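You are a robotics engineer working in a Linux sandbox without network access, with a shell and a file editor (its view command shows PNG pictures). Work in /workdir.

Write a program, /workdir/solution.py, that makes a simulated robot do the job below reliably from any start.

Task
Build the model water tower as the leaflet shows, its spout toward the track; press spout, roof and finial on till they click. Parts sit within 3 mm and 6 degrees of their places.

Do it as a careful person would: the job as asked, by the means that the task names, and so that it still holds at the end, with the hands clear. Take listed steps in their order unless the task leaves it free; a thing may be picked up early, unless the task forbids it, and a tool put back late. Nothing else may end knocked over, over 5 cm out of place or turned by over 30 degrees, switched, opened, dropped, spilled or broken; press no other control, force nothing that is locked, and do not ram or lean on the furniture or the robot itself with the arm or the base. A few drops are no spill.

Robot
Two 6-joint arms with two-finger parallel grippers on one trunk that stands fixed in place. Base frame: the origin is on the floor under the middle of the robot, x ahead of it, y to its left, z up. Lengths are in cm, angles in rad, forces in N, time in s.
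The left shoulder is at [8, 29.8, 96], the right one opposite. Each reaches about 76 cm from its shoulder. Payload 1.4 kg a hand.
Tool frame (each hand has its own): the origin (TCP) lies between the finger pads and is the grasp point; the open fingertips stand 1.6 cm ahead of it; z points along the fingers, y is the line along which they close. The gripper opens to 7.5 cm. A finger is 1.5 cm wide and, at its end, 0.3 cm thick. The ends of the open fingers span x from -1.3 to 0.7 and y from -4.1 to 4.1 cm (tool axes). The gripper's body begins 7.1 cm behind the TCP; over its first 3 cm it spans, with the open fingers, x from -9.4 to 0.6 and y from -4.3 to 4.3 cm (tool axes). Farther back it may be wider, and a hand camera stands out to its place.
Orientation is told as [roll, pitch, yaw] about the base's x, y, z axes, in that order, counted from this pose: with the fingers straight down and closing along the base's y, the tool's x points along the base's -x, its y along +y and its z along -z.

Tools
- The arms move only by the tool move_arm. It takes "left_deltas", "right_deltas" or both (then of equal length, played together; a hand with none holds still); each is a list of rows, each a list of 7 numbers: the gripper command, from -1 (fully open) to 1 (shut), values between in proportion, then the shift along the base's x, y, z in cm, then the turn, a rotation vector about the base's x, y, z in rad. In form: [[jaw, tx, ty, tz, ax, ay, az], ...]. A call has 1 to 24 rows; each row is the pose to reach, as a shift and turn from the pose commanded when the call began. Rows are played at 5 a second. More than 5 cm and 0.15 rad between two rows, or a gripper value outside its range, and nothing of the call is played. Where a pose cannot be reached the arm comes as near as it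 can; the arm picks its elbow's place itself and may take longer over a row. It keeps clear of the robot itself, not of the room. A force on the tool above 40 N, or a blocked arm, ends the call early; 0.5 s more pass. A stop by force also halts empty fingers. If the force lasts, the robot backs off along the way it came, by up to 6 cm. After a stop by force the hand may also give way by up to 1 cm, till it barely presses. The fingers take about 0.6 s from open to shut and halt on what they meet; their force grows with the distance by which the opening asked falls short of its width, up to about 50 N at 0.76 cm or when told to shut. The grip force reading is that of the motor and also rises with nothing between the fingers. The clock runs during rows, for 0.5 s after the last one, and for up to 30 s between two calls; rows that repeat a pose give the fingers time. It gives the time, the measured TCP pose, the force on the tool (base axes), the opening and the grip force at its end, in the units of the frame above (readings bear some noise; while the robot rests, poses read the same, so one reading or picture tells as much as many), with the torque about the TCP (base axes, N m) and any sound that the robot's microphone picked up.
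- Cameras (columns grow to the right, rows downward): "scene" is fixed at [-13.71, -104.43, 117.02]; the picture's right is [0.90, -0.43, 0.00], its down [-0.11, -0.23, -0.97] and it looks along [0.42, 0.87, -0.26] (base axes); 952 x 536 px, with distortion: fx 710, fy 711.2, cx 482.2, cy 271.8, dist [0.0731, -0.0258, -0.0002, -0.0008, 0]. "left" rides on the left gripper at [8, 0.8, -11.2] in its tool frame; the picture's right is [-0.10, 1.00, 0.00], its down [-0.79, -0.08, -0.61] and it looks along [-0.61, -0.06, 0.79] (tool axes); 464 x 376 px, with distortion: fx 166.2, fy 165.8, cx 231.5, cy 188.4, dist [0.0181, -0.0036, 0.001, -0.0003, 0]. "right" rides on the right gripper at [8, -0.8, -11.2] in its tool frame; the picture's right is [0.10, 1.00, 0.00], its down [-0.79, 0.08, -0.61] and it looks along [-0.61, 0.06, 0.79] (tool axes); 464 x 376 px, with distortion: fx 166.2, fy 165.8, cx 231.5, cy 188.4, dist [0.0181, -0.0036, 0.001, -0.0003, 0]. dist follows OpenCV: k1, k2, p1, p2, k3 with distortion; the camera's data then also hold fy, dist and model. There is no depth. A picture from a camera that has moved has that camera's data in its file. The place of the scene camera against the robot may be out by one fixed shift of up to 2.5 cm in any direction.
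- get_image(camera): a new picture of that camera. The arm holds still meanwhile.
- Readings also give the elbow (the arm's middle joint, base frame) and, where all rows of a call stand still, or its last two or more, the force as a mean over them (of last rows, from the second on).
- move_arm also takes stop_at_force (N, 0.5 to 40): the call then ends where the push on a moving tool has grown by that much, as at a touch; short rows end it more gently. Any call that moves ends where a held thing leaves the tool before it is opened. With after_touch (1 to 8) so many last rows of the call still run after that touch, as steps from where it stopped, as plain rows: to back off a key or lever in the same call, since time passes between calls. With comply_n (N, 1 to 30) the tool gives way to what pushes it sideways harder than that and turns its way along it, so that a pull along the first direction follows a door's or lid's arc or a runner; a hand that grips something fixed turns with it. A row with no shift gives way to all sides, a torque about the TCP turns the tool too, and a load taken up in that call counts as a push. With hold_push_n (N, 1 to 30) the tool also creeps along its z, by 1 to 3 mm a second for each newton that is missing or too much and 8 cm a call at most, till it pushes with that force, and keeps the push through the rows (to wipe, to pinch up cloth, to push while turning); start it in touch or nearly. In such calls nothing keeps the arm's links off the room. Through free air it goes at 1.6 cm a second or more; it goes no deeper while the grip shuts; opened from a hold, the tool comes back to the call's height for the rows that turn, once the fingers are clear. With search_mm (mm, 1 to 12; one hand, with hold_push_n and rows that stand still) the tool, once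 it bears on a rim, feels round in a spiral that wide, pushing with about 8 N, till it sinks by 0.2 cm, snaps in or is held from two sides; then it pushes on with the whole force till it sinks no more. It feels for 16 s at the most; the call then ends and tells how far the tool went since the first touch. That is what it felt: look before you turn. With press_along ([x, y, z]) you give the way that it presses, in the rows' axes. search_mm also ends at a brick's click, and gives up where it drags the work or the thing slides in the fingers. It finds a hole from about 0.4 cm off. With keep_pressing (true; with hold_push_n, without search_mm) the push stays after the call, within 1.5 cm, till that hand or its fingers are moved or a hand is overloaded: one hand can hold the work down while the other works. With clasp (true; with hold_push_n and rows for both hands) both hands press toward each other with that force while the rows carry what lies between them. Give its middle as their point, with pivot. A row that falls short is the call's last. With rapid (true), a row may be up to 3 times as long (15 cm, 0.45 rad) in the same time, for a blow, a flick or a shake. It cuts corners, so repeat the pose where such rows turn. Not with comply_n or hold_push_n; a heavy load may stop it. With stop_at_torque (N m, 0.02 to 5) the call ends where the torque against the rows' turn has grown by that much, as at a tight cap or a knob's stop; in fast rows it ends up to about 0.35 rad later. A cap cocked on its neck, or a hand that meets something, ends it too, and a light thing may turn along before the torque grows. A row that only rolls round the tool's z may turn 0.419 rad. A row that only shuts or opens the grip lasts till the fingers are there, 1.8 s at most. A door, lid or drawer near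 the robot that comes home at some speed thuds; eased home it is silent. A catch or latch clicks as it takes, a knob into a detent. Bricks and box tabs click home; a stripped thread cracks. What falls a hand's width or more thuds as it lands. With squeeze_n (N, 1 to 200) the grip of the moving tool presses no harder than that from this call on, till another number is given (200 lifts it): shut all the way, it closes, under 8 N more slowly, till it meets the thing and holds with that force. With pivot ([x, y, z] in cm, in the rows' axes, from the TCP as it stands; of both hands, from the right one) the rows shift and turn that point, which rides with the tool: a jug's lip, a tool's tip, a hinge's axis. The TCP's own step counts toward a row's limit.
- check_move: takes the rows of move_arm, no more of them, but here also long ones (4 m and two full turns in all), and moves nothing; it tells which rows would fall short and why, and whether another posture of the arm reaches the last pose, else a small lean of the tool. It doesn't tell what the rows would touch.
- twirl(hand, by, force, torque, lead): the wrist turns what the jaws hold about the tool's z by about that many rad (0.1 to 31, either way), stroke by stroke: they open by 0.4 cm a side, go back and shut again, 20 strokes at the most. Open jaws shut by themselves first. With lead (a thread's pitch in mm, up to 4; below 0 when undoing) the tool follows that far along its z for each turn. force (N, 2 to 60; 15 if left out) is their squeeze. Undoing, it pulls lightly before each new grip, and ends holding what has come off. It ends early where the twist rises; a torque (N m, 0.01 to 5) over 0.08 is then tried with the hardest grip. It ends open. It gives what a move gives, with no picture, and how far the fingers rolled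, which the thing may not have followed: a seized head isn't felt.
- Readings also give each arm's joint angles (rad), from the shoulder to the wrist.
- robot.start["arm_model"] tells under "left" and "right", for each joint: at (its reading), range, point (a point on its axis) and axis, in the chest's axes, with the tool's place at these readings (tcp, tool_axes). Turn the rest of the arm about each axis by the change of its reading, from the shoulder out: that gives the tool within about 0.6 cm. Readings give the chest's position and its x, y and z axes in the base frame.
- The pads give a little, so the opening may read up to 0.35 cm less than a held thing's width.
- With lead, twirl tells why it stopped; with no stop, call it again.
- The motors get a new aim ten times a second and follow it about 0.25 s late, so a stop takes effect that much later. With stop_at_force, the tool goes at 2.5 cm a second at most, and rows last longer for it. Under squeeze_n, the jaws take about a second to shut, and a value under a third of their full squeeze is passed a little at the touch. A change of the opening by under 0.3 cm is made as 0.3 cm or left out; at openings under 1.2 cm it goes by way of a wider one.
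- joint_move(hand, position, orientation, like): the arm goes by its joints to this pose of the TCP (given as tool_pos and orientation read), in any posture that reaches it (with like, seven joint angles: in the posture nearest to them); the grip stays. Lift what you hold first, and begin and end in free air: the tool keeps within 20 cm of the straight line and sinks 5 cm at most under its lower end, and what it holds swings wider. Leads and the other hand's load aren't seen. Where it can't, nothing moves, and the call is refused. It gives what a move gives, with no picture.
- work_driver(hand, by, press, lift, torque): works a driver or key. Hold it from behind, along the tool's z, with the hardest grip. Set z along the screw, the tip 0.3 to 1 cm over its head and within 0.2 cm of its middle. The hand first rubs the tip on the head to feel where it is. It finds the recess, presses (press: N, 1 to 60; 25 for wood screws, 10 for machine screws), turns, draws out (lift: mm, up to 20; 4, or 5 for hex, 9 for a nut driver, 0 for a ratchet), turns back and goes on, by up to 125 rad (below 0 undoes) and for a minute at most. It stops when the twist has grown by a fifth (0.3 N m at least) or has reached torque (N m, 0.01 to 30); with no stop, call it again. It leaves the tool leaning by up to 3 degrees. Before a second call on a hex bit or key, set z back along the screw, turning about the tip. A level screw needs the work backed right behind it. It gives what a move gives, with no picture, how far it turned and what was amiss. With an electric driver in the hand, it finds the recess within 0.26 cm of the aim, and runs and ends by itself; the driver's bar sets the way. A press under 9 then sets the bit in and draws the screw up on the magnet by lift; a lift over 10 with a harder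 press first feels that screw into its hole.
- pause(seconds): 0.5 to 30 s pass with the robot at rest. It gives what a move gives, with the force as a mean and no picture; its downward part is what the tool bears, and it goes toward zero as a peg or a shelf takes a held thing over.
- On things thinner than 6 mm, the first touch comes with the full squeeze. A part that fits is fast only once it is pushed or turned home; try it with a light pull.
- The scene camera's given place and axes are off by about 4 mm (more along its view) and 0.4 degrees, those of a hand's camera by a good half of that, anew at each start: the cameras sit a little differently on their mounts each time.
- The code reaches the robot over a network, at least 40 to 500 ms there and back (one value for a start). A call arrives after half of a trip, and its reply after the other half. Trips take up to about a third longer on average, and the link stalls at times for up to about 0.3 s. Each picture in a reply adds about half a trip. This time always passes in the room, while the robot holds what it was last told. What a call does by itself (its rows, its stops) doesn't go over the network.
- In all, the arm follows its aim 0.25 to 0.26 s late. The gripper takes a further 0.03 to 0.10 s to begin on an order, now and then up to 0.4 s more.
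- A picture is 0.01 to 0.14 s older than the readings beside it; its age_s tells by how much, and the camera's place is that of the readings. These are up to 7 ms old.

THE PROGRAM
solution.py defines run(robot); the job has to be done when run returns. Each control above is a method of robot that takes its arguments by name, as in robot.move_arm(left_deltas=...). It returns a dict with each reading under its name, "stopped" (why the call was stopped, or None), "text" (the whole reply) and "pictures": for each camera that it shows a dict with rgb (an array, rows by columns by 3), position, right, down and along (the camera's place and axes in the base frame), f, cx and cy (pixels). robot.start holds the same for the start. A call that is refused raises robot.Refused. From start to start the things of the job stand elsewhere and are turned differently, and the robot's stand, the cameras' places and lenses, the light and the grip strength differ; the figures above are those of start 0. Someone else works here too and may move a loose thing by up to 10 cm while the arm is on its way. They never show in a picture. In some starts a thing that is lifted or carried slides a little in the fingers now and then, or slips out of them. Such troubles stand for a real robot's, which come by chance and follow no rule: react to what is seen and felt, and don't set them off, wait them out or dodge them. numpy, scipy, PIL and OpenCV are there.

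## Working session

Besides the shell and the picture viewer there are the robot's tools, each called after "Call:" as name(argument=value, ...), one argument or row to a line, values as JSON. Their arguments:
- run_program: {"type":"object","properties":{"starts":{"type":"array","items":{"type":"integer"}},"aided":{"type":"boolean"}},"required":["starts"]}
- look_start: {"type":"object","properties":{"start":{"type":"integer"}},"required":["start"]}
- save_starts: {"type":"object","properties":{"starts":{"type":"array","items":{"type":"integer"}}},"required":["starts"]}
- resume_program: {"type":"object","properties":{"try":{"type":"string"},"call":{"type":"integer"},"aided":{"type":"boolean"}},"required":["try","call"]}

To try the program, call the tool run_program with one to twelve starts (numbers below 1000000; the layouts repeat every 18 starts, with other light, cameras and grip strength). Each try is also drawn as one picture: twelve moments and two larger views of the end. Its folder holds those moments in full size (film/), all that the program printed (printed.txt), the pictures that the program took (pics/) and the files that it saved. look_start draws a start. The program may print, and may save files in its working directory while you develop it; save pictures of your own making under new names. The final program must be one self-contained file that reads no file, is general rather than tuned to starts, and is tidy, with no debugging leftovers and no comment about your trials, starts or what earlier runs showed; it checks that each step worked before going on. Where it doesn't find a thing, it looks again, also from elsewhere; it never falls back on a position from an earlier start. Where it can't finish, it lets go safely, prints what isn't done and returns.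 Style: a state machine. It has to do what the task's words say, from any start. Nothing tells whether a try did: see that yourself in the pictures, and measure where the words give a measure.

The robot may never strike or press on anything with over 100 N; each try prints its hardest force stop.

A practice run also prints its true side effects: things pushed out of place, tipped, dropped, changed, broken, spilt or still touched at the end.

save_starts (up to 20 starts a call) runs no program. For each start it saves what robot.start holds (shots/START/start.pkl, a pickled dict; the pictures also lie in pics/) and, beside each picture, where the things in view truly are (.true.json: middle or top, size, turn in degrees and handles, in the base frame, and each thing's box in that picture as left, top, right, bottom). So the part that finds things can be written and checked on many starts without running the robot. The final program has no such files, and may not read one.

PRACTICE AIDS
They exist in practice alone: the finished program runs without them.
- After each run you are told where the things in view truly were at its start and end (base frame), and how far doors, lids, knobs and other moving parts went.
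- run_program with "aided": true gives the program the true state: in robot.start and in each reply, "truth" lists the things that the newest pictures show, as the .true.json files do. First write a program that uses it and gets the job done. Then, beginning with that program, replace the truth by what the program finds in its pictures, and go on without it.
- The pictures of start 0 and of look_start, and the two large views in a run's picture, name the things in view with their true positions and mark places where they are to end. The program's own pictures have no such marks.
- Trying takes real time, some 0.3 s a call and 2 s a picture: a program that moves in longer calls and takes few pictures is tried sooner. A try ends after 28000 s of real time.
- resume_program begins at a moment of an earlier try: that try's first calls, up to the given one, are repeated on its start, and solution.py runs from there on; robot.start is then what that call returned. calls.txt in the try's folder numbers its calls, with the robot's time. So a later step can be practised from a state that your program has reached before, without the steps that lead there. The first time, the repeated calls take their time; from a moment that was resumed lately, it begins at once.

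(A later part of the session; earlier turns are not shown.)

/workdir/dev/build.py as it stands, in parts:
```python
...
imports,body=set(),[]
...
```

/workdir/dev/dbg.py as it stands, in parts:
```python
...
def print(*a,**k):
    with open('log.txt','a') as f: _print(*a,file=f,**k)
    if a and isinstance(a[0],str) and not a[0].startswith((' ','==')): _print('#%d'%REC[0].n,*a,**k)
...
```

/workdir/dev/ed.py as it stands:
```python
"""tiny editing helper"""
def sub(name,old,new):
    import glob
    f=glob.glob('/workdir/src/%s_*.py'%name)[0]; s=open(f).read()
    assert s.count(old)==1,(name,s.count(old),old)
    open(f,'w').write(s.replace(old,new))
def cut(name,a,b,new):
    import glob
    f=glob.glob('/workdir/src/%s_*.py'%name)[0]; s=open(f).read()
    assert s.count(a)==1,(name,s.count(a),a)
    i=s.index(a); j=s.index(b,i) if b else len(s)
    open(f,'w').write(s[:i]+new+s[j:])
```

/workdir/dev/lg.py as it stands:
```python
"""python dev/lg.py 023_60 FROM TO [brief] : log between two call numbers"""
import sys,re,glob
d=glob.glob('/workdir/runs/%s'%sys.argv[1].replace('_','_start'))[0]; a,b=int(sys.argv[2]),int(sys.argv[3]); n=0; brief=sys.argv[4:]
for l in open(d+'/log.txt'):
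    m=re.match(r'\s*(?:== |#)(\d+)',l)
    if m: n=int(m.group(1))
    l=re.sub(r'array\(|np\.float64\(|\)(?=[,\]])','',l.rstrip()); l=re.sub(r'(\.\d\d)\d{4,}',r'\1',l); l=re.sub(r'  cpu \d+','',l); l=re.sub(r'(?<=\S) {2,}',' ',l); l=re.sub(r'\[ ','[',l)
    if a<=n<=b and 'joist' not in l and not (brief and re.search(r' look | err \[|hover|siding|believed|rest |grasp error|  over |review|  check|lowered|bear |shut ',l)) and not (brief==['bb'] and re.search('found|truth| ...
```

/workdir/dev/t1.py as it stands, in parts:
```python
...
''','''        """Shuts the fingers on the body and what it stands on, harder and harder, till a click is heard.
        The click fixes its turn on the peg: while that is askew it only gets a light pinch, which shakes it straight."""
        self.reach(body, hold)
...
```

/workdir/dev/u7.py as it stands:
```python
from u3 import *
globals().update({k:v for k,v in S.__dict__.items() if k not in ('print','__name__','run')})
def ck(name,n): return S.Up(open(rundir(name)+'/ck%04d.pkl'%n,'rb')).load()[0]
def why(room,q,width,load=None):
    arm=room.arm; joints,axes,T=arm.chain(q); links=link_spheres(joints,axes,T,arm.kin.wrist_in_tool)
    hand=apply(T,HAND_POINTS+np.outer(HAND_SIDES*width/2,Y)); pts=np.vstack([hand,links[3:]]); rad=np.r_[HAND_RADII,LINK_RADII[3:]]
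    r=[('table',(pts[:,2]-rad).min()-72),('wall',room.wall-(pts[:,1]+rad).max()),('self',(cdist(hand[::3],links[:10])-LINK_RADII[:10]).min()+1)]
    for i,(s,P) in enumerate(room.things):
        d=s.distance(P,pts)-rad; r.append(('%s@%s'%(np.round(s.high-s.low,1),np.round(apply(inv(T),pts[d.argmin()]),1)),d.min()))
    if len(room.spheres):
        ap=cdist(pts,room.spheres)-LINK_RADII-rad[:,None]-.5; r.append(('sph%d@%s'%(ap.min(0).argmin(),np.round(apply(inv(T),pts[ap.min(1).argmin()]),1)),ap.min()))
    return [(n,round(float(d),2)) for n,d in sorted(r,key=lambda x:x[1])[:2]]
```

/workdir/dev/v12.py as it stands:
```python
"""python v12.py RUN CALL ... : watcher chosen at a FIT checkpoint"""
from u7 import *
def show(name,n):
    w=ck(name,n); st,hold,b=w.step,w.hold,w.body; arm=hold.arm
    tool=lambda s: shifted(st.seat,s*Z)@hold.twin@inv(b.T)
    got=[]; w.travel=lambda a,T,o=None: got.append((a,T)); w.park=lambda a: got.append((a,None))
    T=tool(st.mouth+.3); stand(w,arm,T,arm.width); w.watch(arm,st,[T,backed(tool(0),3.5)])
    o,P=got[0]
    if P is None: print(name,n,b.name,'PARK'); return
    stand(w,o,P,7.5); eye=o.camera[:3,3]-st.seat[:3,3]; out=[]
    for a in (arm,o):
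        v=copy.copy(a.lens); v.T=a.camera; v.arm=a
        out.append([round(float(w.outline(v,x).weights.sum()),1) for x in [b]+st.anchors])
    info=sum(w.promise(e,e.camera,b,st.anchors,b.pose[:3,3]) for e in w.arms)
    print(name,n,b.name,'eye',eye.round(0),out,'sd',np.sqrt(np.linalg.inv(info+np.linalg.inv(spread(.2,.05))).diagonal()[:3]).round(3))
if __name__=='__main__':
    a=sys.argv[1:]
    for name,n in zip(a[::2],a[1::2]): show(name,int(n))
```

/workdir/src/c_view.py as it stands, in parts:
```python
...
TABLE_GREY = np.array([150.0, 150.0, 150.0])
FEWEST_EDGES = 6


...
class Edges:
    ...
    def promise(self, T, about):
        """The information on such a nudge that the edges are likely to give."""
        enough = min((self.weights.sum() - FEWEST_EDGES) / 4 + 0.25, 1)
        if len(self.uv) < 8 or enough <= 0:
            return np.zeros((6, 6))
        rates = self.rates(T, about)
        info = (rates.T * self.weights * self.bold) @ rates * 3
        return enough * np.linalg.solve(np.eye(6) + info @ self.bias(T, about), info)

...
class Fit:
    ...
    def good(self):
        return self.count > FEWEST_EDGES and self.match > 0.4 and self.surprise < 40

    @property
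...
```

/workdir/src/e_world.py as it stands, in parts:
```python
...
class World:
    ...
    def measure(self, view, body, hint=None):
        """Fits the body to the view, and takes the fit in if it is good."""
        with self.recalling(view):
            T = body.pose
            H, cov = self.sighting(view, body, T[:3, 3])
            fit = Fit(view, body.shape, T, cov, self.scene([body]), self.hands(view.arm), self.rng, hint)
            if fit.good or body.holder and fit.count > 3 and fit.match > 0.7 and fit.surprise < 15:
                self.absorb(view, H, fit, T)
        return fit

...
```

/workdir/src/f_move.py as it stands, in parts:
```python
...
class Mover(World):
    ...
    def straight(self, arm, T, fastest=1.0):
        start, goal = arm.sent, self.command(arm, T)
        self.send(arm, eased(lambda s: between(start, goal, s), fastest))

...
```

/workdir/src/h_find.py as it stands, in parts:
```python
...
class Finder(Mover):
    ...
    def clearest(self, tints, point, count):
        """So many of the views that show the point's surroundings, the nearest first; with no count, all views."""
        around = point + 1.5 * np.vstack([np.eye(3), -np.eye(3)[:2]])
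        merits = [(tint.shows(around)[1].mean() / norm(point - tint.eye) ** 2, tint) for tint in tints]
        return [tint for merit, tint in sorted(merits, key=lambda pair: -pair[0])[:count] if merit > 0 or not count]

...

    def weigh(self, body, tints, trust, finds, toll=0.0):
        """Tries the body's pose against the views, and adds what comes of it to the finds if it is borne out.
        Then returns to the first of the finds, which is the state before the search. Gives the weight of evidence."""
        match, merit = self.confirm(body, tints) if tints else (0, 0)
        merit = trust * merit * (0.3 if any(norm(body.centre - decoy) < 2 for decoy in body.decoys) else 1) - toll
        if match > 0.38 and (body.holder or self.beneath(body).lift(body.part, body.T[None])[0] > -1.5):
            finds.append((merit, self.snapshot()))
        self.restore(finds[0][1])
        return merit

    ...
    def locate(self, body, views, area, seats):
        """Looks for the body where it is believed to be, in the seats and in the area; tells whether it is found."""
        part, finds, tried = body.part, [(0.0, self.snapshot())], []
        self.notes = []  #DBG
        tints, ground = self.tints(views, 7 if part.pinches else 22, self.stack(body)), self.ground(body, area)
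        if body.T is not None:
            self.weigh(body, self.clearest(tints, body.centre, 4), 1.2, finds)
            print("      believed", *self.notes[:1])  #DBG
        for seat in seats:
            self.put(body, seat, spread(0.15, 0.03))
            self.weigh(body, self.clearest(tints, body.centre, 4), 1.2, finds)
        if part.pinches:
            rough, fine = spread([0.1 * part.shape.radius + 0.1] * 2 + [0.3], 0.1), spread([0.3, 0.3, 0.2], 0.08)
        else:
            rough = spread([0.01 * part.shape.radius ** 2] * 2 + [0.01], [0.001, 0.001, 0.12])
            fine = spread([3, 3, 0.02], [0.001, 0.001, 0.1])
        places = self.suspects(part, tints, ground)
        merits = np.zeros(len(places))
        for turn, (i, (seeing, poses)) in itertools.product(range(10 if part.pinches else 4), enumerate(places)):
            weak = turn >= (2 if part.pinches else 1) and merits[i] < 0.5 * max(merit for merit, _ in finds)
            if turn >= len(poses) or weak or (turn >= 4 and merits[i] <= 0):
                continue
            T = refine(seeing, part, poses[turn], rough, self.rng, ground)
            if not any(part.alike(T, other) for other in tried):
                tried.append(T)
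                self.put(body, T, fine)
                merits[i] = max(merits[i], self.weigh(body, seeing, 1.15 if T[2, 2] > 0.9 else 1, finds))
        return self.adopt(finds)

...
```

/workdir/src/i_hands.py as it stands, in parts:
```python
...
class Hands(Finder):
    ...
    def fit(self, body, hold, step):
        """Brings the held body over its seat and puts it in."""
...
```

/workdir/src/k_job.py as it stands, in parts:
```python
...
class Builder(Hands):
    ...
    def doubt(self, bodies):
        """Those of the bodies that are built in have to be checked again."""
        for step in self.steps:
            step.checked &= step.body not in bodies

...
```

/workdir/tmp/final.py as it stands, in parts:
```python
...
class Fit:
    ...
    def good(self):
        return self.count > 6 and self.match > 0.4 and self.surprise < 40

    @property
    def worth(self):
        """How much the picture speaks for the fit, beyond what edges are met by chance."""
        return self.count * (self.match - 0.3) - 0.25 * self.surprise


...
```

```bash
cd /workdir/dev && export OMP_NUM_THREADS=1 && python - <<'E'
from ed import *
sub('e','''fit.good or body.holder and fit.count > 3 and fit.match > 0.7 and fit.surprise < 15:''','''fit.good or (body.holder and fit.glimpsed):''')
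sub('c','FEWEST_EDGES = 6\n','')
sub('c','''        return self.count > FEWEST_EDGES and self.match > 0.4 and self.surprise < 40
''','''        return self.count > 6 and self.match > 0.4 and self.surprise < 40

    @property
    def glimpsed(self):
        """Whether the few edges of a mostly hidden thing were found beyond doubt."""
        return self.count > 3 and self.match > 0.7 and self.surprise < 15
''')
sub('c','''        enough = min((self.weights.sum() - FEWEST_EDGES) / 4 + 0.25, 1)
        if len(self.uv) < 8 or enough <= 0:
''','''        enough = np.interp(self.weights.sum(), [2, 7], [0, 1])
        if len(self.uv) < 8:
''')
sub('i','''        The click fixes its turn on the peg: while that is askew it only gets a light pinch, which shakes it straight."""''',
'''        The click fixes its turn on the peg, so while it is askew it only gets a light pinch, which rights it."""''')
E
A="035_118 483 034_23 460 034_59 542 035_121 536"; python v12.py $A; cd ..; python dev/lg.py 035_121 170 222 | cut -c1-200; python dev/lg.py 035_109 340 372 | cut -c1-200;  python dev/lg.py 035_116 452 480 | cut -c1-200
```

```text
035_118 483 finial eye [ -4. -10.  13.] [[15.5, 46.2, 0.0], [5.3, 35.3, 110.2]] sd [0.065 0.061 0.046]
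034_23 460 finial eye [ -6. -15.  19.] [[15.4, 43.2, 0.0], [4.6, 23.8, 81.4]] sd [0.079 0.073 0.067]
034_59 542 finial eye [ -0. -21.  25.] [[16.1, 45.5, 0.0], [4.1, 26.1, 129.3]] sd [0.092 0.052 0.069]
035_121 536 finial eye [  5. -13.   9.] [[15.1, 52.1, 174.1], [11.1, 64.8, 38.9]] sd [0.044 0.049 0.027]
== 170 RELEASE bent
== 173 CHECK bent
   #174 look l foo[0.74/181] tre[0.57/168] bent[0.70/66]
   #175 look r foo[0.64/209] bent[0.82/36]
         bent err [0.03 -0.03 -0.01] y0 t0
  check [0.031 0.02 0.033 0.008 0.003 0.01 ] lean 0.00
== 175 CHOOSE bent
== 175 INSPECT platform
   #179 look l tan[0.66/131] foo[0.64/168]
   #182 look l tan[0.72/48] foo[0.71/91]
      believed (122, 'platform', [34.132, 26.441, 73.433], [0.012, 0.01 , 1. ], '0.39/148! 0.50/140')
      NOT found 122 platform [34.132 26.441 73.433] [0.012 0.01 1. ] 0.39/148! 0.50/140
      NOT found 121 platform [34.146 26.483 73.492] [0.015 -0.003 1. ] 0.39/146! 0.50/138
inspect: the platform is not where it was
== 182 RECOVER platform
== 182 SURVEY platform
      review footing 0.77/119 0.78/184 0.71/183 0.81/169
      review trestle rack 0.72/130 0.70/224 0.74/230 0.60/224
      review tank rack 0.71/90 0.74/51 0.73/59 0.59/141
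      review leaflet 0.65/77 0.63/79 0.81/43 0.55/93
      review ladder 0.81/85 0.63/54 0.47/34 0.65/103
      review bent 0.56/47 0.55/50 0.46/44 0.69/50
      review bent 0.69/56 0.58/43 0.65/37 0.64/43
      review frost casing 0.67/34 0.68/37 0.55/16 0.71/24
      found 49 platform [33.875 26.536 73.49 ] [0.014 0.006 1. ] 0.63/73 0.51/32
      found 41 platform [33.887 26.577 72.677] [-0.013 0.002 -1. ] 0.57/57 0.54/23
      review tank 0.72/73 0.76/80 0.77/23 0.00/0!
      review roof 0.55/37 0.53/43 0.51/60 0.40/12
      believed (75, 'roof', [55.231, 26.265, 74.093], [0.212, 0.023, 0.977], '0.55/37 0.52/44 0.51/60 0.55/34')
      found 75 roof [55.231 26.265 74.093] [0.212 0.023 0.977] 0.55/37 0.52/44 0.51/60 0.55/34
      found 63 roof [55.263 26.209 74.152] [0.209 0.025 0.978] 0.56/37 0.54/44 0.51/60
      review spout 0.69/42 0.80/26 0.78/39 0.00/0!
      review finial 0.00/0! 0.75/11 0.00/0! 0.00/0!
== 200 CHOOSE platform
      truth [34.1 26.1 73.4] (-24.0, 0) est [67.816 -12.299 76.418] -52 110
== 200 CHECK bent
  check [-0.006 -0.012 0.009 0.006 -0. -0.003] lean 0.00
   #202 look l foo[0.67/199] tan[0.57/138] bent[0.52/134]
         bent err [-0. -0.01 -0.03] y-1 t0
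  check [-0.012 -0.023 0.013 0.004 0.002 -0.004] lean 0.00
   #205 look l foo[0.66/227] bent[0.60/72]
         bent err [0. -0.01 -0.03] y-1 t0
  check [-0.005 -0.021 0.016 0.004 0.001 -0.001] lean 0.00
== 205 CHOOSE bent
== 205 CHECK bent
   #206 look l foo[0.69/225] bent[0.55/65]
         bent err [0.01 -0.06 -0.02] y0 t0
  check [0.002 -0.023 0.021 0.003 0.006 -0.001] lean 0.00
   #210 look l foo[0.81/189] tre[0.84/8] bent[0.60/78]
         bent err [-0.01 -0.03 -0. ] y0 t0
  check [-0.016 0.003 0.04 0.003 0.005 -0.001] lean 0.00
== 210 CHOOSE bent
== 210 INSPECT platform
   #212 look r tre[0.57/174]
   #215 look r tre[0.74/111]
      believed (-13, 'platform', [67.899, -12.346, 76.414], [0.681, 0.617, -0.395], '0.41/67 0.24/83!')
      NOT found 35 platform [68.561 -11.659 76.632] [0.994 -0.079 -0.07 ] 0.64/68 0.21/64!
      NOT found 21 platform [68.243 -11.484 76.486] [0.931 -0.049 -0.362] 0.62/86 0.28/80!
inspect: the platform is not where it was
== 215 RECOVER platform
== 218 SURVEY platform
      review footing 0.79/152 0.73/158 0.84/110 0.80/194
      review trestle rack 0.78/166 0.69/169 0.70/233 0.63/226
      review tank rack 0.83/59 0.76/26 0.63/153 0.58/84
      review leaflet 0.72/81 0.80/90 0.95/26 0.88/59
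      review ladder 0.76/106 0.58/105 0.54/30 0.60/78
      review bent 0.56/53 0.48/34 0.43/22 0.52/36
      review bent 0.67/52 0.68/48 0.60/36 0.57/26
      review frost casing 0.59/30 0.63/17 0.73/38 0.64/22
      found 98 platform [34.235 26.49 73.527] [0.001 0.014 1. ] 0.66/98 0.56/94 0.75/31
      found 81 platform [34.151 26.5 72.739] [0.017 0.017 -1. ] 0.67/72 0.49/72 0.74/31
      review tank 0.74/86 0.00/0! 0.78/20 0.84/32
      review roof 0.52/74 0.51/38 0.56/49 0.40/10!
      believed (88, 'roof', [55.288, 26.234, 74.103], [0.212, 0.022, 0.977], '0.52/74 0.50/38 0.56/49 0.58/52')
      found 88 roof [55.288 26.234 74.103] [0.212 0.022 0.977] 0.52/74 0.50/38 0.56/49 0.58/52
      found 69 roof [55.345 26.232 74.102] [0.213 0.023 0.977] 0.52/75 0.50/38 0.56/49
      review spout 0.50/52 0.73/24 0.00/0! 0.53/33
      review finial 0.00/0! 0.64/12 0.00/0! 0.00/0!
   #341 look l foo[0.63/113 s12] tre[0.83/155 s11] atform[0.71/76] spout[0.77/50]
         ('footing', 1, 6.7, 113, 0.57, 0.63, 0.6, 'TAKEN') ('trestle rack', 1, 42.5, 141, 0.57, 0.83, 0.95, 'TAKEN') spout err [-0.07 -0.04 0.04] y5 t0
  check [0.005 -0.008 0.09 0.007 -0.029 0.107] lean 0.14
   #343 look l foo[0.70/113] tre[0.82/254 s14] atform[0.71/83] spout[0.70/54]
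         spout err [-0.04 -0.07 0. ] y5 t0
  check [0.04 -0.025 0.048 -0.023 -0.029 0.061] lean 0.14
== 343 CHOOSE spout
      truth [51.5 5.4 82.6] (81.0, 0) est [51.2 4.973 82.595] 79 1
== 343 INSPECT tank
   #346 look l tan[0.87/59] foo[0.77/147 s13]
   #347 TRUE MOVE tank [61.7 34.2 75.1] [55. 35.5 75.1] 103.0 0
   #349 look l tan[0.63/107]
      believed (-13, 'tank', [61.172, 34.079, 75.133], [0.008, -0.01 , 1. ], '0.01/124! 0.80/131')
      NOT found -13 tank [61.172 34.079 75.133] [0.008 -0.01 1. ] 0.01/124! 0.80/131
      NOT found -16 tank [52.472 41.009 75.201] [-0.701 0.713 -0.018] 0.03/13! 0.15/48!
inspect: the tank is not where it was
== 349 RECOVER tank
== 349 SURVEY tank
      review footing 0.67/185 0.64/222 0.54/81 0.58/96
      review trestle rack 0.69/241 0.68/196 0.60/185 0.67/233
      review tank rack 0.89/48 0.67/180 0.69/105 0.68/98
      review leaflet 0.67/105 0.75/72 0.81/31 0.76/22
      review ladder 0.42/106 0.67/98 0.37/28! 0.42/99
      review platform 0.64/95 0.74/90 0.74/24 0.27/17!
      review bent 0.56/7 0.51/22 0.00/0! 0.47/12
      review bent 0.41/26 0.47/55 0.48/34 0.35/26!
      review spout 0.70/33 0.67/31 0.00/0! 0.00/0!
      review frost casing 0.00/0! 0.66/6! 0.18/5! 0.37/3!
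      found 75 tank [54.521 35.237 75.08 ] [0.017 0.01 1. ] 0.83/63 0.80/28
      found 50 tank [54.587 35.282 74.931] [0.012 0.009 -1. ] 0.73/38 0.82/19
      review roof 0.76/61 0.70/43 0.57/9 0.00/0!
      review finial 0.00/0! 0.64/21 0.50/7 0.62/13
== 366 CHOOSE tank
      truth [55. 35.5 75.1] (103.0, 0) est [54.522 35.241 75.081] 2 1
== 366 INSPECT tank
   #368 look l tan[0.81/123]
   #371 look l tan[0.80/181] foo[0.61/60]
      believed (254, 'tank', [54.449, 35.24 , 75.155], [0.005, -0.002, 1. ], '0.75/125 0.73/131')
      found 259 tank [54.393 35.265 75.114] [0.005 -0.006 1. ] 0.75/124 0.73/130
      found 254 tank [54.449 35.24 75.155] [0.005 -0.002 1. ] 0.75/125 0.73/131
      rest tank [0. -0. -0.079 -0.002 -0.005 0. ] 1.04
== 371 PLAN tank
      truth [55. 35.5 75.1] (103.0, 0) est [54.44 35.243 75.094] 2 0
   plan [('left', [54.4, 35.3, 77. ], [0.1 , -0.02, -1. ], 5.6, 7.3, ('left', [45.6, 6.3, 85.4], [0.1 , -0.02, -1. ], 5.6, 7.3] 0.01
== 371 TAKE tank
   #453 look l tan[0.64/85] foo[0.66/140]
   #457 look l tan[0.77/39] foo[0.70/157]
      believed (137, 'roof', [28.505, 14.766, 73.995], [-0.18 , -0.037, 0.983], '0.38/72! 0.53/78')
      NOT found 138 roof [28.628 14.8 74.074] [-0.186 -0.043 0.982] 0.53/78 0.38/71!
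      NOT found 137 roof [28.505 14.766 73.995] [-0.18 -0.037 0.983] 0.38/72! 0.53/78
inspect: the roof is not where it was
== 457 RECOVER roof
== 457 SURVEY roof
      review footing 0.70/131 0.68/279 0.81/149 0.51/121
      review trestle rack 0.81/155 0.88/122 0.78/152 0.66/216
      review tank rack 0.72/106 0.78/76 0.58/163 0.63/133
      review leaflet 0.65/60 0.65/87 0.84/64 0.74/53
      review ladder 0.68/100 0.70/131 0.71/53 0.00/0!
      review platform 0.55/53 0.66/31 0.73/60 0.38/31!
      review bent 0.30/14! 0.50/29 0.37/17! 0.32/8!
      review bent 0.48/9 0.71/14 0.00/0! 0.44/9
      review tank 0.57/114 0.68/10 0.78/104 0.64/37
      review spout 0.46/50 0.71/25 0.62/47 0.45/23
      review frost casing 0.00/0! 0.82/1! 0.00/0! 0.07/2!
      found 58 roof [28.42 14.89 74.006] [-0.18 -0.033 0.983] 0.34/58! 0.48/63 0.74/31
      found 52 roof [28.694 14.992 72.91 ] [0.199 0.046 -0.979] 0.34/57! 0.41/73 0.61/34
      review finial 0.65/18 0.51/21 0.67/13 0.46/11
== 475 CHOOSE roof
      truth [29.2 15.1 74.1] (-68.0, 11) est [28.422 14.895 74.003] -2 11
== 475 INSPECT roof
   #478 look l tan[0.65/85] foo[0.65/142]
```

```bash
cd /workdir/dev && python - <<'E'
from ed import *
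sub('h','def weigh(self, body, tints, trust, finds, toll=0.0):','def weigh(self, body, tints, trust, finds, toll=0.0, least=0.38):')
sub('h','if match > 0.38 and','if match > least and')
sub('h','''            self.weigh(body, self.clearest(tints, body.centre, 4), 1.2, finds)
            print("      believed"''','''            self.weigh(body, self.clearest(tints, body.centre, 4), 1.2, finds, least=0.31)
            print("      believed"''')
E
cd .. && python dev/build.py && python -c "import solution"
```

```text
(no output)
```

Call:
run_program(
  starts=[110,111,112,115,123,124],
  aided=true,
)

```text
start 110: the program ran to its end; ended at 1149 s after 688 calls; force stops 0; side effects: none; picture: runs/039_start110/film.png
truly, at the start (base frame, cm): water tower footing middle [40.4, -8.3, 73.0], turned -103.0 degrees; frost casing middle [37.8, -33.9, 76.1], turned 97.0 degrees; trestle bent middle [37.5, -28.5, 76.6], turned -90.0 degrees; trestle bent middle [47.5, -28.5, 76.6], turned -90.0 degrees; tank platform middle [40.8, 22.8, 74.4], turned 88.0 degrees; water tank middle [52.8, 18.1, 75.1], turned -106.0 degrees; tower ladder middle [47.5, -38.5, 79.2], turned -90.0 degrees; water spout middle [47.0, 21.6, 73.2], turned -126.0 degrees; tank roof middle [39.6, 5.6, 74.2], turned 79.0 degrees; tank parts rack middle [45.5, 15.0, 72.8], turned -106.0 degrees; trestle parts rack middle [42.5, -33.0, 72.8], turned -90.0 degrees; water tower leaflet middle [71.2, -1.0, 85.3], turned -89.0 degrees
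truly, at the end (base frame, cm): water tower footing middle [40.4, -8.3, 73.0], turned -103.0 degrees; frost casing middle [42.2, -8.7, 76.7], turned -103.0 degrees; trestle bent middle [44.2, -9.2, 77.0], turned -103.0 degrees; trestle bent middle [40.1, -8.2, 77.0], turned -103.0 degrees; tank platform middle [41.5, -8.5, 81.0], turned -103.0 degrees; water tank middle [42.2, -8.8, 83.5], turned -130.0 degrees; tower ladder middle [45.8, -9.5, 79.6], turned -102.0 degrees; water spout middle [36.9, -7.5, 82.6], turned -103.0 degrees; tank roof middle [42.2, -8.8, 87.2], turned -99.0 degrees; roof finial middle [42.2, -8.8, 89.4], turned 23.0 degrees; trestle parts rack middle [42.5, -33.0, 72.8], turned -90.0 degrees; tank parts rack middle [45.5, 15.0, 72.8], turned -106.0 degrees
#257 fit: the footing is not where it was
#498 inspect: the finial is not where it was
#644 plan: there is no way to move the ladder
#688 the water tower is built

start 111: the program ran to its end; ended at 829 s after 620 calls; force stops 0; side effects: none; picture: runs/039_start111/film.png
truly, at the start (base frame, cm): water tower footing middle [43.9, -6.9, 73.0], turned 93.0 degrees; frost casing middle [26.1, -32.5, 76.1], turned 137.0 degrees; trestle bent middle [31.2, -23.4, 76.6], turned -89.0 degrees; trestle bent middle [41.2, -23.2, 76.6], turned -89.0 degrees; tank platform middle [28.0, 31.9, 74.1], turned 3.0 degrees; water tank middle [43.5, 27.0, 75.1], turned -102.0 degrees; tower ladder middle [41.3, -33.2, 79.2], turned -89.0 degrees; water spout middle [28.5, 24.1, 73.2], turned -141.0 degrees; tank roof middle [45.8, 12.2, 74.3], turned -69.0 degrees; roof finial middle [38.2, 27.4, 73.2], turned 40.0 degrees; trestle parts rack middle [36.2, -27.8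, 72.8], turned -89.0 degrees; tank parts rack middle [36.4, 23.4, 72.8], turned -102.0 degrees; water tower leaflet middle [66.3, -4.6, 85.3], turned -89.0 degrees
truly, at the end (base frame, cm): water tower footing middle [43.9, -6.9, 73.0], turned 93.0 degrees; frost casing middle [42.2, -7.0, 76.7], turned -86.0 degrees; trestle bent middle [40.0, -7.1, 77.0], turned -87.0 degrees; trestle bent middle [44.3, -6.8, 77.0], turned -87.0 degrees; tank platform middle [42.9, -6.9, 81.0], turned 93.0 degrees; water tank middle [42.1, -6.8, 83.5], turned -35.0 degrees; tower ladder middle [38.5, -7.2, 79.6], turned -87.0 degrees; water spout middle [47.6, -6.6, 82.6], turned 94.0 degrees; tank roof middle [42.1, -6.8, 87.2], turned -65.0 degrees; roof finial middle [42.1, -6.8, 89.4], turned -163.0 degrees; trestle parts rack middle [36.2, -27.8, 72.8], turned -89.0 degrees; tank parts rack middle [36.4, 23.4, 72.8], turned -102.0 degrees
#174 take: the platform is not where it was
#620 the water tower is built

start 112: the program ran to its end; ended at 1094 s after 656 calls; force stops 0; side effects: none; picture: runs/039_start112/film.png
truly, at the start (base frame, cm): water tower footing middle [31.5, -9.4, 73.0], turned -167.0 degrees; frost casing middle [43.3, -34.7, 76.1], turned -96.0 degrees; trestle bent middle [32.4, -28.8, 76.6], turned -88.0 degrees; trestle bent middle [42.4, -28.4, 76.6], turned -88.0 degrees; tank platform middle [41.0, 25.0, 73.7], turned -25.0 degrees; water tank middle [49.3, 25.2, 74.8], turned 83.0 degrees; tower ladder middle [42.8, -38.4, 79.2], turned -88.0 degrees; water spout middle [47.2, 15.8, 73.2], turned -86.0 degrees; tank roof middle [30.8, 4.9, 74.2], turned 4.0 degrees; roof finial middle [31.7, 24.3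, 73.2], turned 54.0 degrees; trestle parts rack middle [37.6, -33.1, 72.8], turned -88.0 degrees; tank parts rack middle [41.2, 13.8, 72.8], turned -98.0 degrees
truly, at the end (base frame, cm): water tower footing middle [31.5, -9.4, 73.0], turned -167.0 degrees; frost casing middle [31.8, -11.2, 76.7], turned -167.0 degrees; trestle bent middle [32.3, -13.2, 77.0], turned 13.0 degrees; trestle bent middle [31.4, -9.1, 77.0], turned 13.0 degrees; tank platform middle [31.7, -10.4, 81.0], turned -168.0 degrees; water tank middle [31.9, -11.1, 83.5], turned -9.0 degrees; tower ladder middle [32.7, -14.8, 79.6], turned -167.0 degrees; water spout middle [30.7, -5.8, 82.6], turned -170.0 degrees; tank roof middle [31.9, -11.1, 87.2], turned -116.0 degrees; roof finial middle [31.9, -11.1, 89.4], turned 58.0 degrees; trestle parts rack middle [37.6, -33.1, 72.8], turned -88.0 degrees; tank parts rack middle [41.2, 13.8, 72.8], turned -98.0 degrees
#257 take: the plan for the right hand is out of date
#656 the water tower is built

start 115: the program ran to its end; ended at 863 s after 446 calls; force stops 0; side effects: none; picture: runs/039_start115/film.png
truly, at the start (base frame, cm): water tower footing middle [34.5, 0.5, 73.0], turned -66.0 degrees; frost casing middle [37.9, -23.9, 76.1], turned -62.0 degrees; trestle bent middle [33.4, -18.7, 76.6], turned -86.0 degrees; trestle bent middle [43.3, -18.1, 76.6], turned -86.0 degrees; tank platform middle [27.4, 30.4, 74.1], turned -81.0 degrees; water tank middle [49.9, 33.3, 74.9], turned 169.0 degrees; tower ladder middle [44.0, -28.0, 79.2], turned -86.0 degrees; water spout middle [36.0, 15.6, 73.2], turned -116.0 degrees; tank roof middle [48.9, 15.7, 74.2], turned -23.0 degrees; roof finial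 middle [37.7, 36.6, 72.6], turned 23.0 degrees; trestle parts rack middle [38.7, -22.9, 72.8], turned -86.0 degrees; tank parts rack middle [37.5, 26.0, 72.8], turned -90.0 degrees; water tower leaflet middle [65.7, 8.9, 85.3], turned -85.0 degrees
truly, at the end (base frame, cm): water tower footing middle [34.5, 0.5, 73.0], turned -66.0 degrees; frost casing middle [36.1, 1.2, 76.7], turned -156.0 degrees; trestle bent middle [38.0, 2.1, 77.0], turned -66.0 degrees; trestle bent middle [34.2, 0.4, 77.0], turned -66.0 degrees; tank platform middle [35.4, 0.9, 81.0], turned -66.0 degrees; water tank middle [50.0, 33.3, 74.9], turned 169.0 degrees; tower ladder middle [44.0, -28.0, 79.2], turned -86.0 degrees; water spout middle [53.9, -0.7, 72.6], turned -74.0 degrees; tank roof middle [49.1, 15.7, 74.2], turned -27.0 degrees; roof finial middle [37.7, 36.6, 72.6], turned 23.0 degrees; tank parts rack middle [37.6, 25.9, 72.8], turned -89.0 degrees; trestle parts rack middle [38.7, -22.9, 72.8], turned -86.0 degrees
#251 take: something is in the way of the right hand
#266 take: something is in the way of the right hand
#285 take: something is in the way of the right hand
#332 take: something is in the way of the right hand
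#349 take: the plan for the right hand is out of date
#368 take: something is in the way of the right hand
#385 take: something is in the way of the right hand
#401 take: something is in the way of the right hand
#418 take: something is in the way of the right hand
#427 plan: there is no way to move the spout
#433 plan: there is no way to move the spout
#439 plan: there is no way to move the spout
#445 plan: there is no way to move the spout
#446 not done: spout, tank, roof, finial, ladder

start 123: the program ran to its end; ended at 947 s after 711 calls; force stops 0; side effects: none; picture: runs/039_start123/film.png
truly, at the start (base frame, cm): water tower footing middle [59.8, -2.1, 73.0], turned -10.0 degrees; frost casing middle [56.0, -32.3, 76.1], turned 47.0 degrees; trestle bent middle [42.5, -23.5, 76.6], turned -90.0 degrees; trestle bent middle [52.5, -23.5, 76.6], turned -90.0 degrees; tank platform middle [55.1, 22.6, 73.4], turned 17.0 degrees; water tank middle [59.3, 31.6, 74.5], turned -14.0 degrees; tower ladder middle [52.5, -33.5, 79.2], turned -90.0 degrees; water spout middle [44.9, 15.8, 73.2], turned 1.0 degrees; tank roof middle [37.4, 10.6, 74.2], turned -101.0 degrees; roof finial middle [45.5, 10.0, 72.6], turned -18.0 degrees; trestle parts rack middle [47.5, -28.0, 72.8], turned -90.0 degrees; tank parts rack middle [45.4, 22.7, 72.8], turned -81.0 degrees
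truly, at the end (base frame, cm): water tower footing middle [59.8, -2.1, 73.0], turned -10.0 degrees; frost casing middle [60.2, -0.3, 76.7], turned 170.0 degrees; trestle bent middle [60.6, 1.8, 77.0], turned -10.0 degrees; trestle bent middle [59.8, -2.4, 77.0], turned -10.0 degrees; tank platform middle [60.1, -1.0, 81.0], turned -10.0 degrees; water tank middle [60.2, -0.3, 83.5], turned -82.0 degrees; tower ladder middle [60.8, 3.3, 79.6], turned -10.0 degrees; water spout middle [59.2, -5.6, 82.6], turned -10.0 degrees; tank roof middle [60.2, -0.3, 87.2], turned -67.0 degrees; roof finial middle [60.2, -0.3, 89.4], turned 95.0 degrees; tank parts rack middle [45.4, 22.7, 72.8], turned -81.0 degrees; trestle parts rack middle [47.5, -28.0, 72.8], turned -90.0 degrees
#711 the water tower is built

start 124: the program ran to its end; ended at 1409 s after 788 calls; force stops 0; side effects: none; picture: runs/039_start124/film.png
truly, at the start (base frame, cm): water tower footing middle [31.1, 10.2, 73.0], turned -2.0 degrees; frost casing middle [37.3, -3.5, 73.0], turned -168.0 degrees; trestle bent middle [33.2, -13.5, 76.6], turned -88.0 degrees; trestle bent middle [43.2, -13.1, 76.6], turned -88.0 degrees; tank platform middle [31.6, 40.3, 73.9], turned -68.0 degrees; water tank middle [49.8, 33.2, 75.1], turned -136.0 degrees; tower ladder middle [43.6, -23.1, 79.2], turned -88.0 degrees; water spout middle [31.8, 29.0, 73.2], turned -10.0 degrees; tank roof middle [43.6, 25.2, 74.3], turned 164.0 degrees; roof finial middle [27.4, 30.5, 72.6], turned -58.0 degrees; tank parts rack middle [41.2, 31.8, 72.8], turned -101.0 degrees; trestle parts rack middle [38.4, -17.8, 72.8], turned -88.0 degrees
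truly, at the end (base frame, cm): water tower footing middle [31.1, 10.2, 73.0], turned -2.0 degrees; frost casing middle [31.1, 12.0, 76.7], turned -2.0 degrees; trestle bent middle [31.2, 14.1, 77.0], turned 178.0 degrees; trestle bent middle [31.1, 9.9, 77.0], turned -2.0 degrees; tank platform middle [31.1, 11.2, 81.0], turned -2.0 degrees; water tank middle [31.1, 11.9, 83.5], turned -94.0 degrees; tower ladder middle [31.3, 15.7, 79.6], turned 179.0 degrees; water spout middle [30.9, 6.5, 82.6], turned -1.0 degrees; tank roof middle [31.1, 11.9, 87.2], turned -61.0 degrees; roof finial middle [31.1, 11.9, 89.4], turned 27.0 degrees; tank parts rack middle [41.2, 31.8, 72.8], turned -101.0 degrees; trestle parts rack middle [38.4, -17.8, 72.8], turned -88.0 degrees
#26 inspect: the frost casing has moved
#532 take: the fingers did not shut on the finial as they should
#632 fit: the finial has slid in the fingers
#788 the water tower is built
```

```bash
cd /workdir && python dev/lg.py 039_115 205 300 | cut -c1-220
```

```text
== 206 CHECK platform
   #207 look l foo[0.73/173] tre[0.79/106] atform[0.75/124]
   #208 look r foo[0.56/247] tre[0.57/93] atform[0.69/116] bent[!0.32/17]
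         atform err [0.03 -0.03 0.05] y0 t0
  check [-0.051 -0.073 0.102 0.007 0.009 -0.001] lean -0.06
== 208 CHOOSE platform
      truth [35.4 0.9 81. ] (-66.0, 0) est [35.437 0.827 81.059] -66 1
== 208 INSPECT spout
   #211 look l foo[0.56/134] tan[0.84/45]
         ('tank rack', 1, 7.3, 46, 0.81, 0.84, 0.25, 'TAKEN')
   #215 look l tan[0.59/159] foo[0.78/90]
      believed (40, 'spout', [36.161, 15.503, 73.204], [-0.957, 0.291, 0.013], '0.58/66 0.50/55')
      found 43 spout [36.231 15.303 73.27 ] [-0.959 0.285 -0.004] 0.61/66 0.46/54
      found 40 spout [36.161 15.503 73.204] [-0.957 0.291 0.013] 0.58/66 0.50/55
      rest spout [-0.001 -0.002 -0.05 0.046 -0.028 -0. ] 7.97
== 215 PLAN spout
      truth [36.1 15.5 73.2] (-115.0, 90) est [36.173 15.51 73.159] 54 89
   plan [('left', [36.7, 17. , 74.6], [-0.02, -0.03, -1. ], 3.0, 4.7, ('left', [37.4, 19.8, 74.6], [-0., 0., -1.], 3.0, 4.7, ('right', [36.5, 18.3, 74.5], [0.2 , 0.35, -0.91], 1.15, 2.15, ('right', [33.1, -1.6, 84.3
== 215 TAKE spout
   #219 look l tan[0.69/81] foo[0.46/27] spout[0.55/50]
         spout err [0.21 -0.09 -0.05] y-49 t90
   #221 look l tan[0.70/72] foo[!0.22/14] spout[0.58/54]
         spout err [0.21 -0.1 -0.06] y-49 t90
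   #223 look l tan[0.69/62] spout[0.51/58]
         spout err [0.2 -0.1 -0.06] y-49 t90
  grasp error [0.027 0.072 -0.062 -0.001 0.003 -0.001]
  shut 2.91 3.0 [1.2 -0.3 0. ]
   #227 look l tan[0.78/74] foo[0.51/15] spout[0.50/48]
         ('footing', 1, 4.3, 14, 0.18, 0.51, 0.51, 'TAKEN') spout err [0.51 -0.64 -0.08] y-64 t90
== 227 PLAN spout
   plan [('left', [36.8, 16.8, 76.9], [-0.02, -0.03, -1. ], 2.91, None, ('left', [37.6, 19.8, 74.7], [-0.05, 0.03, -1. ], 2.91, 4.61, ('right', [36.7, 18.3, 74.5], [0.2 , 0.35, -0.91], 1.15, 2.15, ('right', [32.9, -
== 227 SET_DOWN spout
   #229 look l tan[0.72/99] foo[0.66/177] spout[0.57/45]
         ('footing', 1, 13.8, 177, 0.64, 0.66, 0.44, 'TAKEN') spout err [0.38 0.07 -0.14] y32 t90
   #231 look l tan[0.75/87] foo[0.73/157] spout[0.49/46]
         spout err [0.32 -0. -0.11] y29 t91
  lowered [-0.077 0.032 0.244] [-0.4 0.8 3.6] [0.025 -0.029 -0.188 -0.004 -0. -0.002]
== 236 CHOOSE spout
      truth [38.6 19. 73.2] (-48.0, 90) est [38.89 18.96 73.003] 91 90
== 236 INSPECT spout
   #238 look l tan[0.78/49] foo[0.70/179]
   #240 look l tan[0.77/72] foo[0.63/110]
      believed (46, 'spout', [38.786, 19.013, 73.131], [-0.525, -0.851, 0.006], '0.55/59 0.59/57')
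      found 51 spout [38.8 19.071 73.253] [-0.525 -0.851 0.004] 0.58/65 0.59/60
      found 46 spout [38.786 19.013 73.131] [-0.525 -0.851 0.006] 0.55/59 0.59/57
      rest spout [0. -0. 0.011 0.015 0.013 -0. ] 1.31
== 240 PLAN spout
      truth [38.6 19. 73.2] (-48.0, 90) est [38.741 19.037 73.138] 129 90
   plan [('right', [36.4, 18.3, 74.4], [0.27, 0.42, -0.87], 1.15, 2.84, ('right', [33. , -1.6, 84.5], [-0.35, 0.79, -0.5 ], 1.15, 2.15] 7.51
== 240 TAKE spout
   #244 look r tan[0.67/141] foo[0.91/44] spout[0.61/45]
         spout err [0.21 0.16 -0.07] y18 t90
   #246 look r tan[0.65/134] foo[0.88/39] spout[0.62/45]
         spout err [0.22 0.18 -0.06] y18 t90
   #248 look r tan[0.68/119] foo[0.60/42] spout[0.58/38]
         ('footing', 1, 3.4, 45, 0.53, 0.6, 0.16, 'TAKEN') ('spout', 1, 9.7, 42, 0.4, 0.58, 0.42, 'TAKEN') spout err [0.38 0.4 -0.18] y36 t90
  grasp error [0.294 -0.005 -0.313 0.073 0.019 -0.003]
      miss [-0.207 -0.055 0.388 -0.005 0.01 0.005]
   #250 look r tan[0.60/128] foo[0.88/33] spout[0.57/37]
         spout err [0.47 0.45 -0.22] y36 t90
  grasp error [0.258 0.174 -0.367 0.012 -0.017 -0.005]
      miss [-0.445 -0.219 0.616 -0.008 0.018 0.005]
take: something is in the way of the right hand
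== 251 RECOVER spout
== 254 CHOOSE spout
      truth [38.7 19.1 73.2] (-49.0, 90) est [39.028 19.364 72.891] -83 93
== 254 INSPECT spout
   #258 look l tan[0.81/48] foo[0.65/175]
   #260 look l tan[0.74/75] foo[0.64/107]
      believed (42, 'spout', [38.864, 19.13 , 73.019], [-0.532, -0.846, -0.042], '0.53/65 0.53/59')
      found 44 spout [38.906 19.06 73.191] [-0.533 -0.846 -0.004] 0.53/57 0.57/54
      found 42 spout [38.864 19.13 73.019] [-0.532 -0.846 -0.042] 0.53/65 0.53/59
      rest spout [-0.001 -0.002 0.132 -0.04 0.015 -0. ] 10.93
== 260 PLAN spout
      truth [38.7 19.1 73.2] (-49.0, 90) est [38.814 19.055 73.082] -101 92
   plan [('right', [36.6, 18.4, 74.4], [0.22, 0.37, -0.9 ], 1.15, 2.84, ('right', [33. , -1.7, 84.3], [-0.37, 0.83, -0.41], 1.15, 2.15] 11.67
== 260 TAKE spout
   #263 look r tan[0.69/142] foo[0.92/44] spout[0.72/42]
         ('spout', 1, 4.4, 47, 0.64, 0.72, 0.36, 'TAKEN') spout err [0.39 0.37 -0.21] y17 t90
   #265 look r tan[0.66/124] foo[0.64/46] spout[0.67/42]
         spout err [0.43 0.47 -0.27] y17 t90
      miss [-0.049 -0.086 0.526 0. 0.006 -0.002]
take: something is in the way of the right hand
== 266 RECOVER spout
== 270 CHOOSE spout
      truth [38.8 19.2 73.2] (-47.0, 90) est [39.049 19.432 72.947] 168 90
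== 270 INSPECT spout
   #272 look l tan[0.78/69] foo[0.77/140]
   #274 look l tan[0.75/76] foo[0.64/107]
      believed (43, 'spout', [38.914, 19.232, 73.118], [-0.514, -0.858, -0.005], '0.57/56 0.51/66')
      found 43 spout [38.914 19.232 73.118] [-0.514 -0.858 -0.005] 0.57/56 0.51/66
      found 43 spout [38.917 19.193 73.219] [-0.497 -0.868 0.015] 0.54/58 0.55/54
      rest spout [0.001 -0. 0.045 0.011 0.028 -0. ] 3.34
== 274 PLAN spout
      truth [38.8 19.2 73.2] (-47.0, 90) est [38.897 19.211 73.142] 150 90
   plan [('right', [36.6, 18.4, 74.4], [0.27, 0.42, -0.87], 1.15, 2.84, ('right', [33. , -1.6, 84.4], [-0.35, 0.79, -0.5 ], 1.15, 2.15] 15.13
== 274 TAKE spout
   #278 look r tan[0.69/140] foo[0.92/44] spout[0.58/45]
         spout err [0.21 0.14 -0.07] y19 t90
   #280 look r tan[0.68/134] foo[0.88/37] spout[0.62/44]
         spout err [0.23 0.15 -0.06] y19 t90
   #282 look r tan[0.68/121] foo[0.64/40] spout[0.58/39]
         ('spout', 1, 6.6, 39, 0.43, 0.58, 0.34, 'TAKEN') spout err [0.43 0.42 -0.16] y38 t90
  grasp error [0.332 0.104 -0.25 0.058 0.031 0.012]
      miss [-0.204 -0.143 0.344 -0.004 0.007 -0.001]
   #284 look r tan[0.65/130] foo[0.88/31] spout[0.59/39]
         spout err [0.38 0.5 -0.21] y38 t90
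  grasp error [0.302 0.21 -0.325 0.019 -0.002 0.008]
      miss [-0.455 -0.363 0.558 -0.018 0.021 -0.002]
take: something is in the way of the right hand
== 285 RECOVER spout
== 290 CHOOSE spout
      truth [39.1 19.3 73.2] (-52.0, 90) est [39.194 19.572 72.903] -68 92
== 290 INSPECT spout
   #292 look l tan[0.81/49] foo[0.65/179]
   #294 look l tan[0.75/78] foo[0.65/107]
      believed (17, 'spout', [39.099, 19.338, 73.019], [-0.528, -0.845, -0.077], '0.21/55! 0.55/53')
      found 45 spout [39.25 19.272 73.182] [-0.591 -0.806 0.008] 0.54/65 0.57/50
      found 17 spout [39.099 19.338 73.019] [-0.528 -0.845 -0.077] 0.21/55! 0.55/53
      rest spout [0. -0. -0.009 0.02 0.014 -0. ] 1.74
== 294 PLAN spout
      truth [39.1 19.3 73.2] (-52.0, 90) est [39.221 19.305 73.175] 123 90
   plan [('left', [37.1, 19.1, 74.6], [0.13, 0.15, -0.98], 1.15, 1.75, ('left', [50.7, -0.3, 74. ], [0.18, 0.1 , -0.98], 1.15, 1.75, ('right', [50.5, -0.4, 73.9], [0.35, 0.2 , -0.91], 1.15, 2.15, ('right', [33. , -1
== 294 TAKE spout
   #297 look l tan[0.72/129] foo[0.81/98] spout[0.54/56]
         spout err [0.22 0.14 -0.03] y14 t90
   #299 look l tan[0.72/125] foo[0.79/86] spout[0.57/60]
         spout err [0.22 0.14 -0.03] y14 t90
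```

```bash
cd /workdir && grep -h "miss " runs/039_start115/log.txt | head -40; for r in runs/035* runs/039*; do echo $r $(grep -c "miss " $r/log.txt); done
```

```text
      miss [-0.207 -0.055  0.388 -0.005  0.01   0.005]
      miss [-0.445 -0.219  0.616 -0.008  0.018  0.005]
      miss [-0.049 -0.086  0.526  0.     0.006 -0.002]
      miss [-0.204 -0.143  0.344 -0.004  0.007 -0.001]
      miss [-0.455 -0.363  0.558 -0.018  0.021 -0.002]
      miss [-0.171 -0.028  0.396  0.005  0.005 -0.007]
      miss [-0.163 -0.103  0.657  0.005  0.006 -0.002]
      miss [-0.342 -0.151  0.394  0.004  0.011  0.   ]
      miss [-0.054 -0.137  0.359 -0.008  0.003 -0.   ]
      miss [-0.011 -0.215  0.591 -0.009  0.005 -0.005]
      miss [-0.092 -0.136  0.459 -0.002  0.004  0.001]
      miss [-0.023 -0.387  0.753 -0.019 -0.005  0.002]
      miss [-0.219 -0.047  0.376  0.002  0.006  0.004]
      miss [-0.217 -0.091  0.558  0.     0.011  0.004]
      miss [-0.261 -0.227  0.339 -0.     0.015 -0.001]
      miss [-0.034 -0.174  0.752 -0.013  0.    -0.004]
runs/035_start108 0
runs/035_start109 1
runs/035_start116 0
runs/035_start118 2
runs/035_start121 0
runs/039_start110 0
runs/039_start111 0
runs/039_start112 0
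runs/039_start115 16
runs/039_start123 0
runs/039_start124 0
```

```bash
cd /workdir && cat dev/ov.py; python dev/ov.py 039_115 244,246,248,250,263,265,280,282,330,367
```

```text
"""python dev/ov.py RUN_startS a b [raw] | python dev/ov.py RUN n,n,n [raw]"""
import sys,glob,cv2,numpy as np
d=sorted(glob.glob('/workdir/runs/%s'%sys.argv[1].replace('_','_start')+('' if '_' in sys.argv[1] else '*')))[0]; raw='raw' in sys.argv
want=set(map(int,sys.argv[2].split(','))) if ',' in sys.argv[2] else set(range(int(sys.argv[2]),int(sys.argv[3])+1))
ims=[cv2.imread(f) for f in sorted(glob.glob(d+'/o/*.jpg')) if int(f[-8:-4]) in want]
if not raw: ims=[i[:,:i.shape[1]//2] for i in ims]
c=min(len(ims),2 if raw else 5)
while len(ims)%c: ims.append(ims[0]*0)
cv2.imwrite('/workdir/m.png',np.vstack([np.hstack(ims[i:i+c]) for i in range(0,len(ims),c)]))
```

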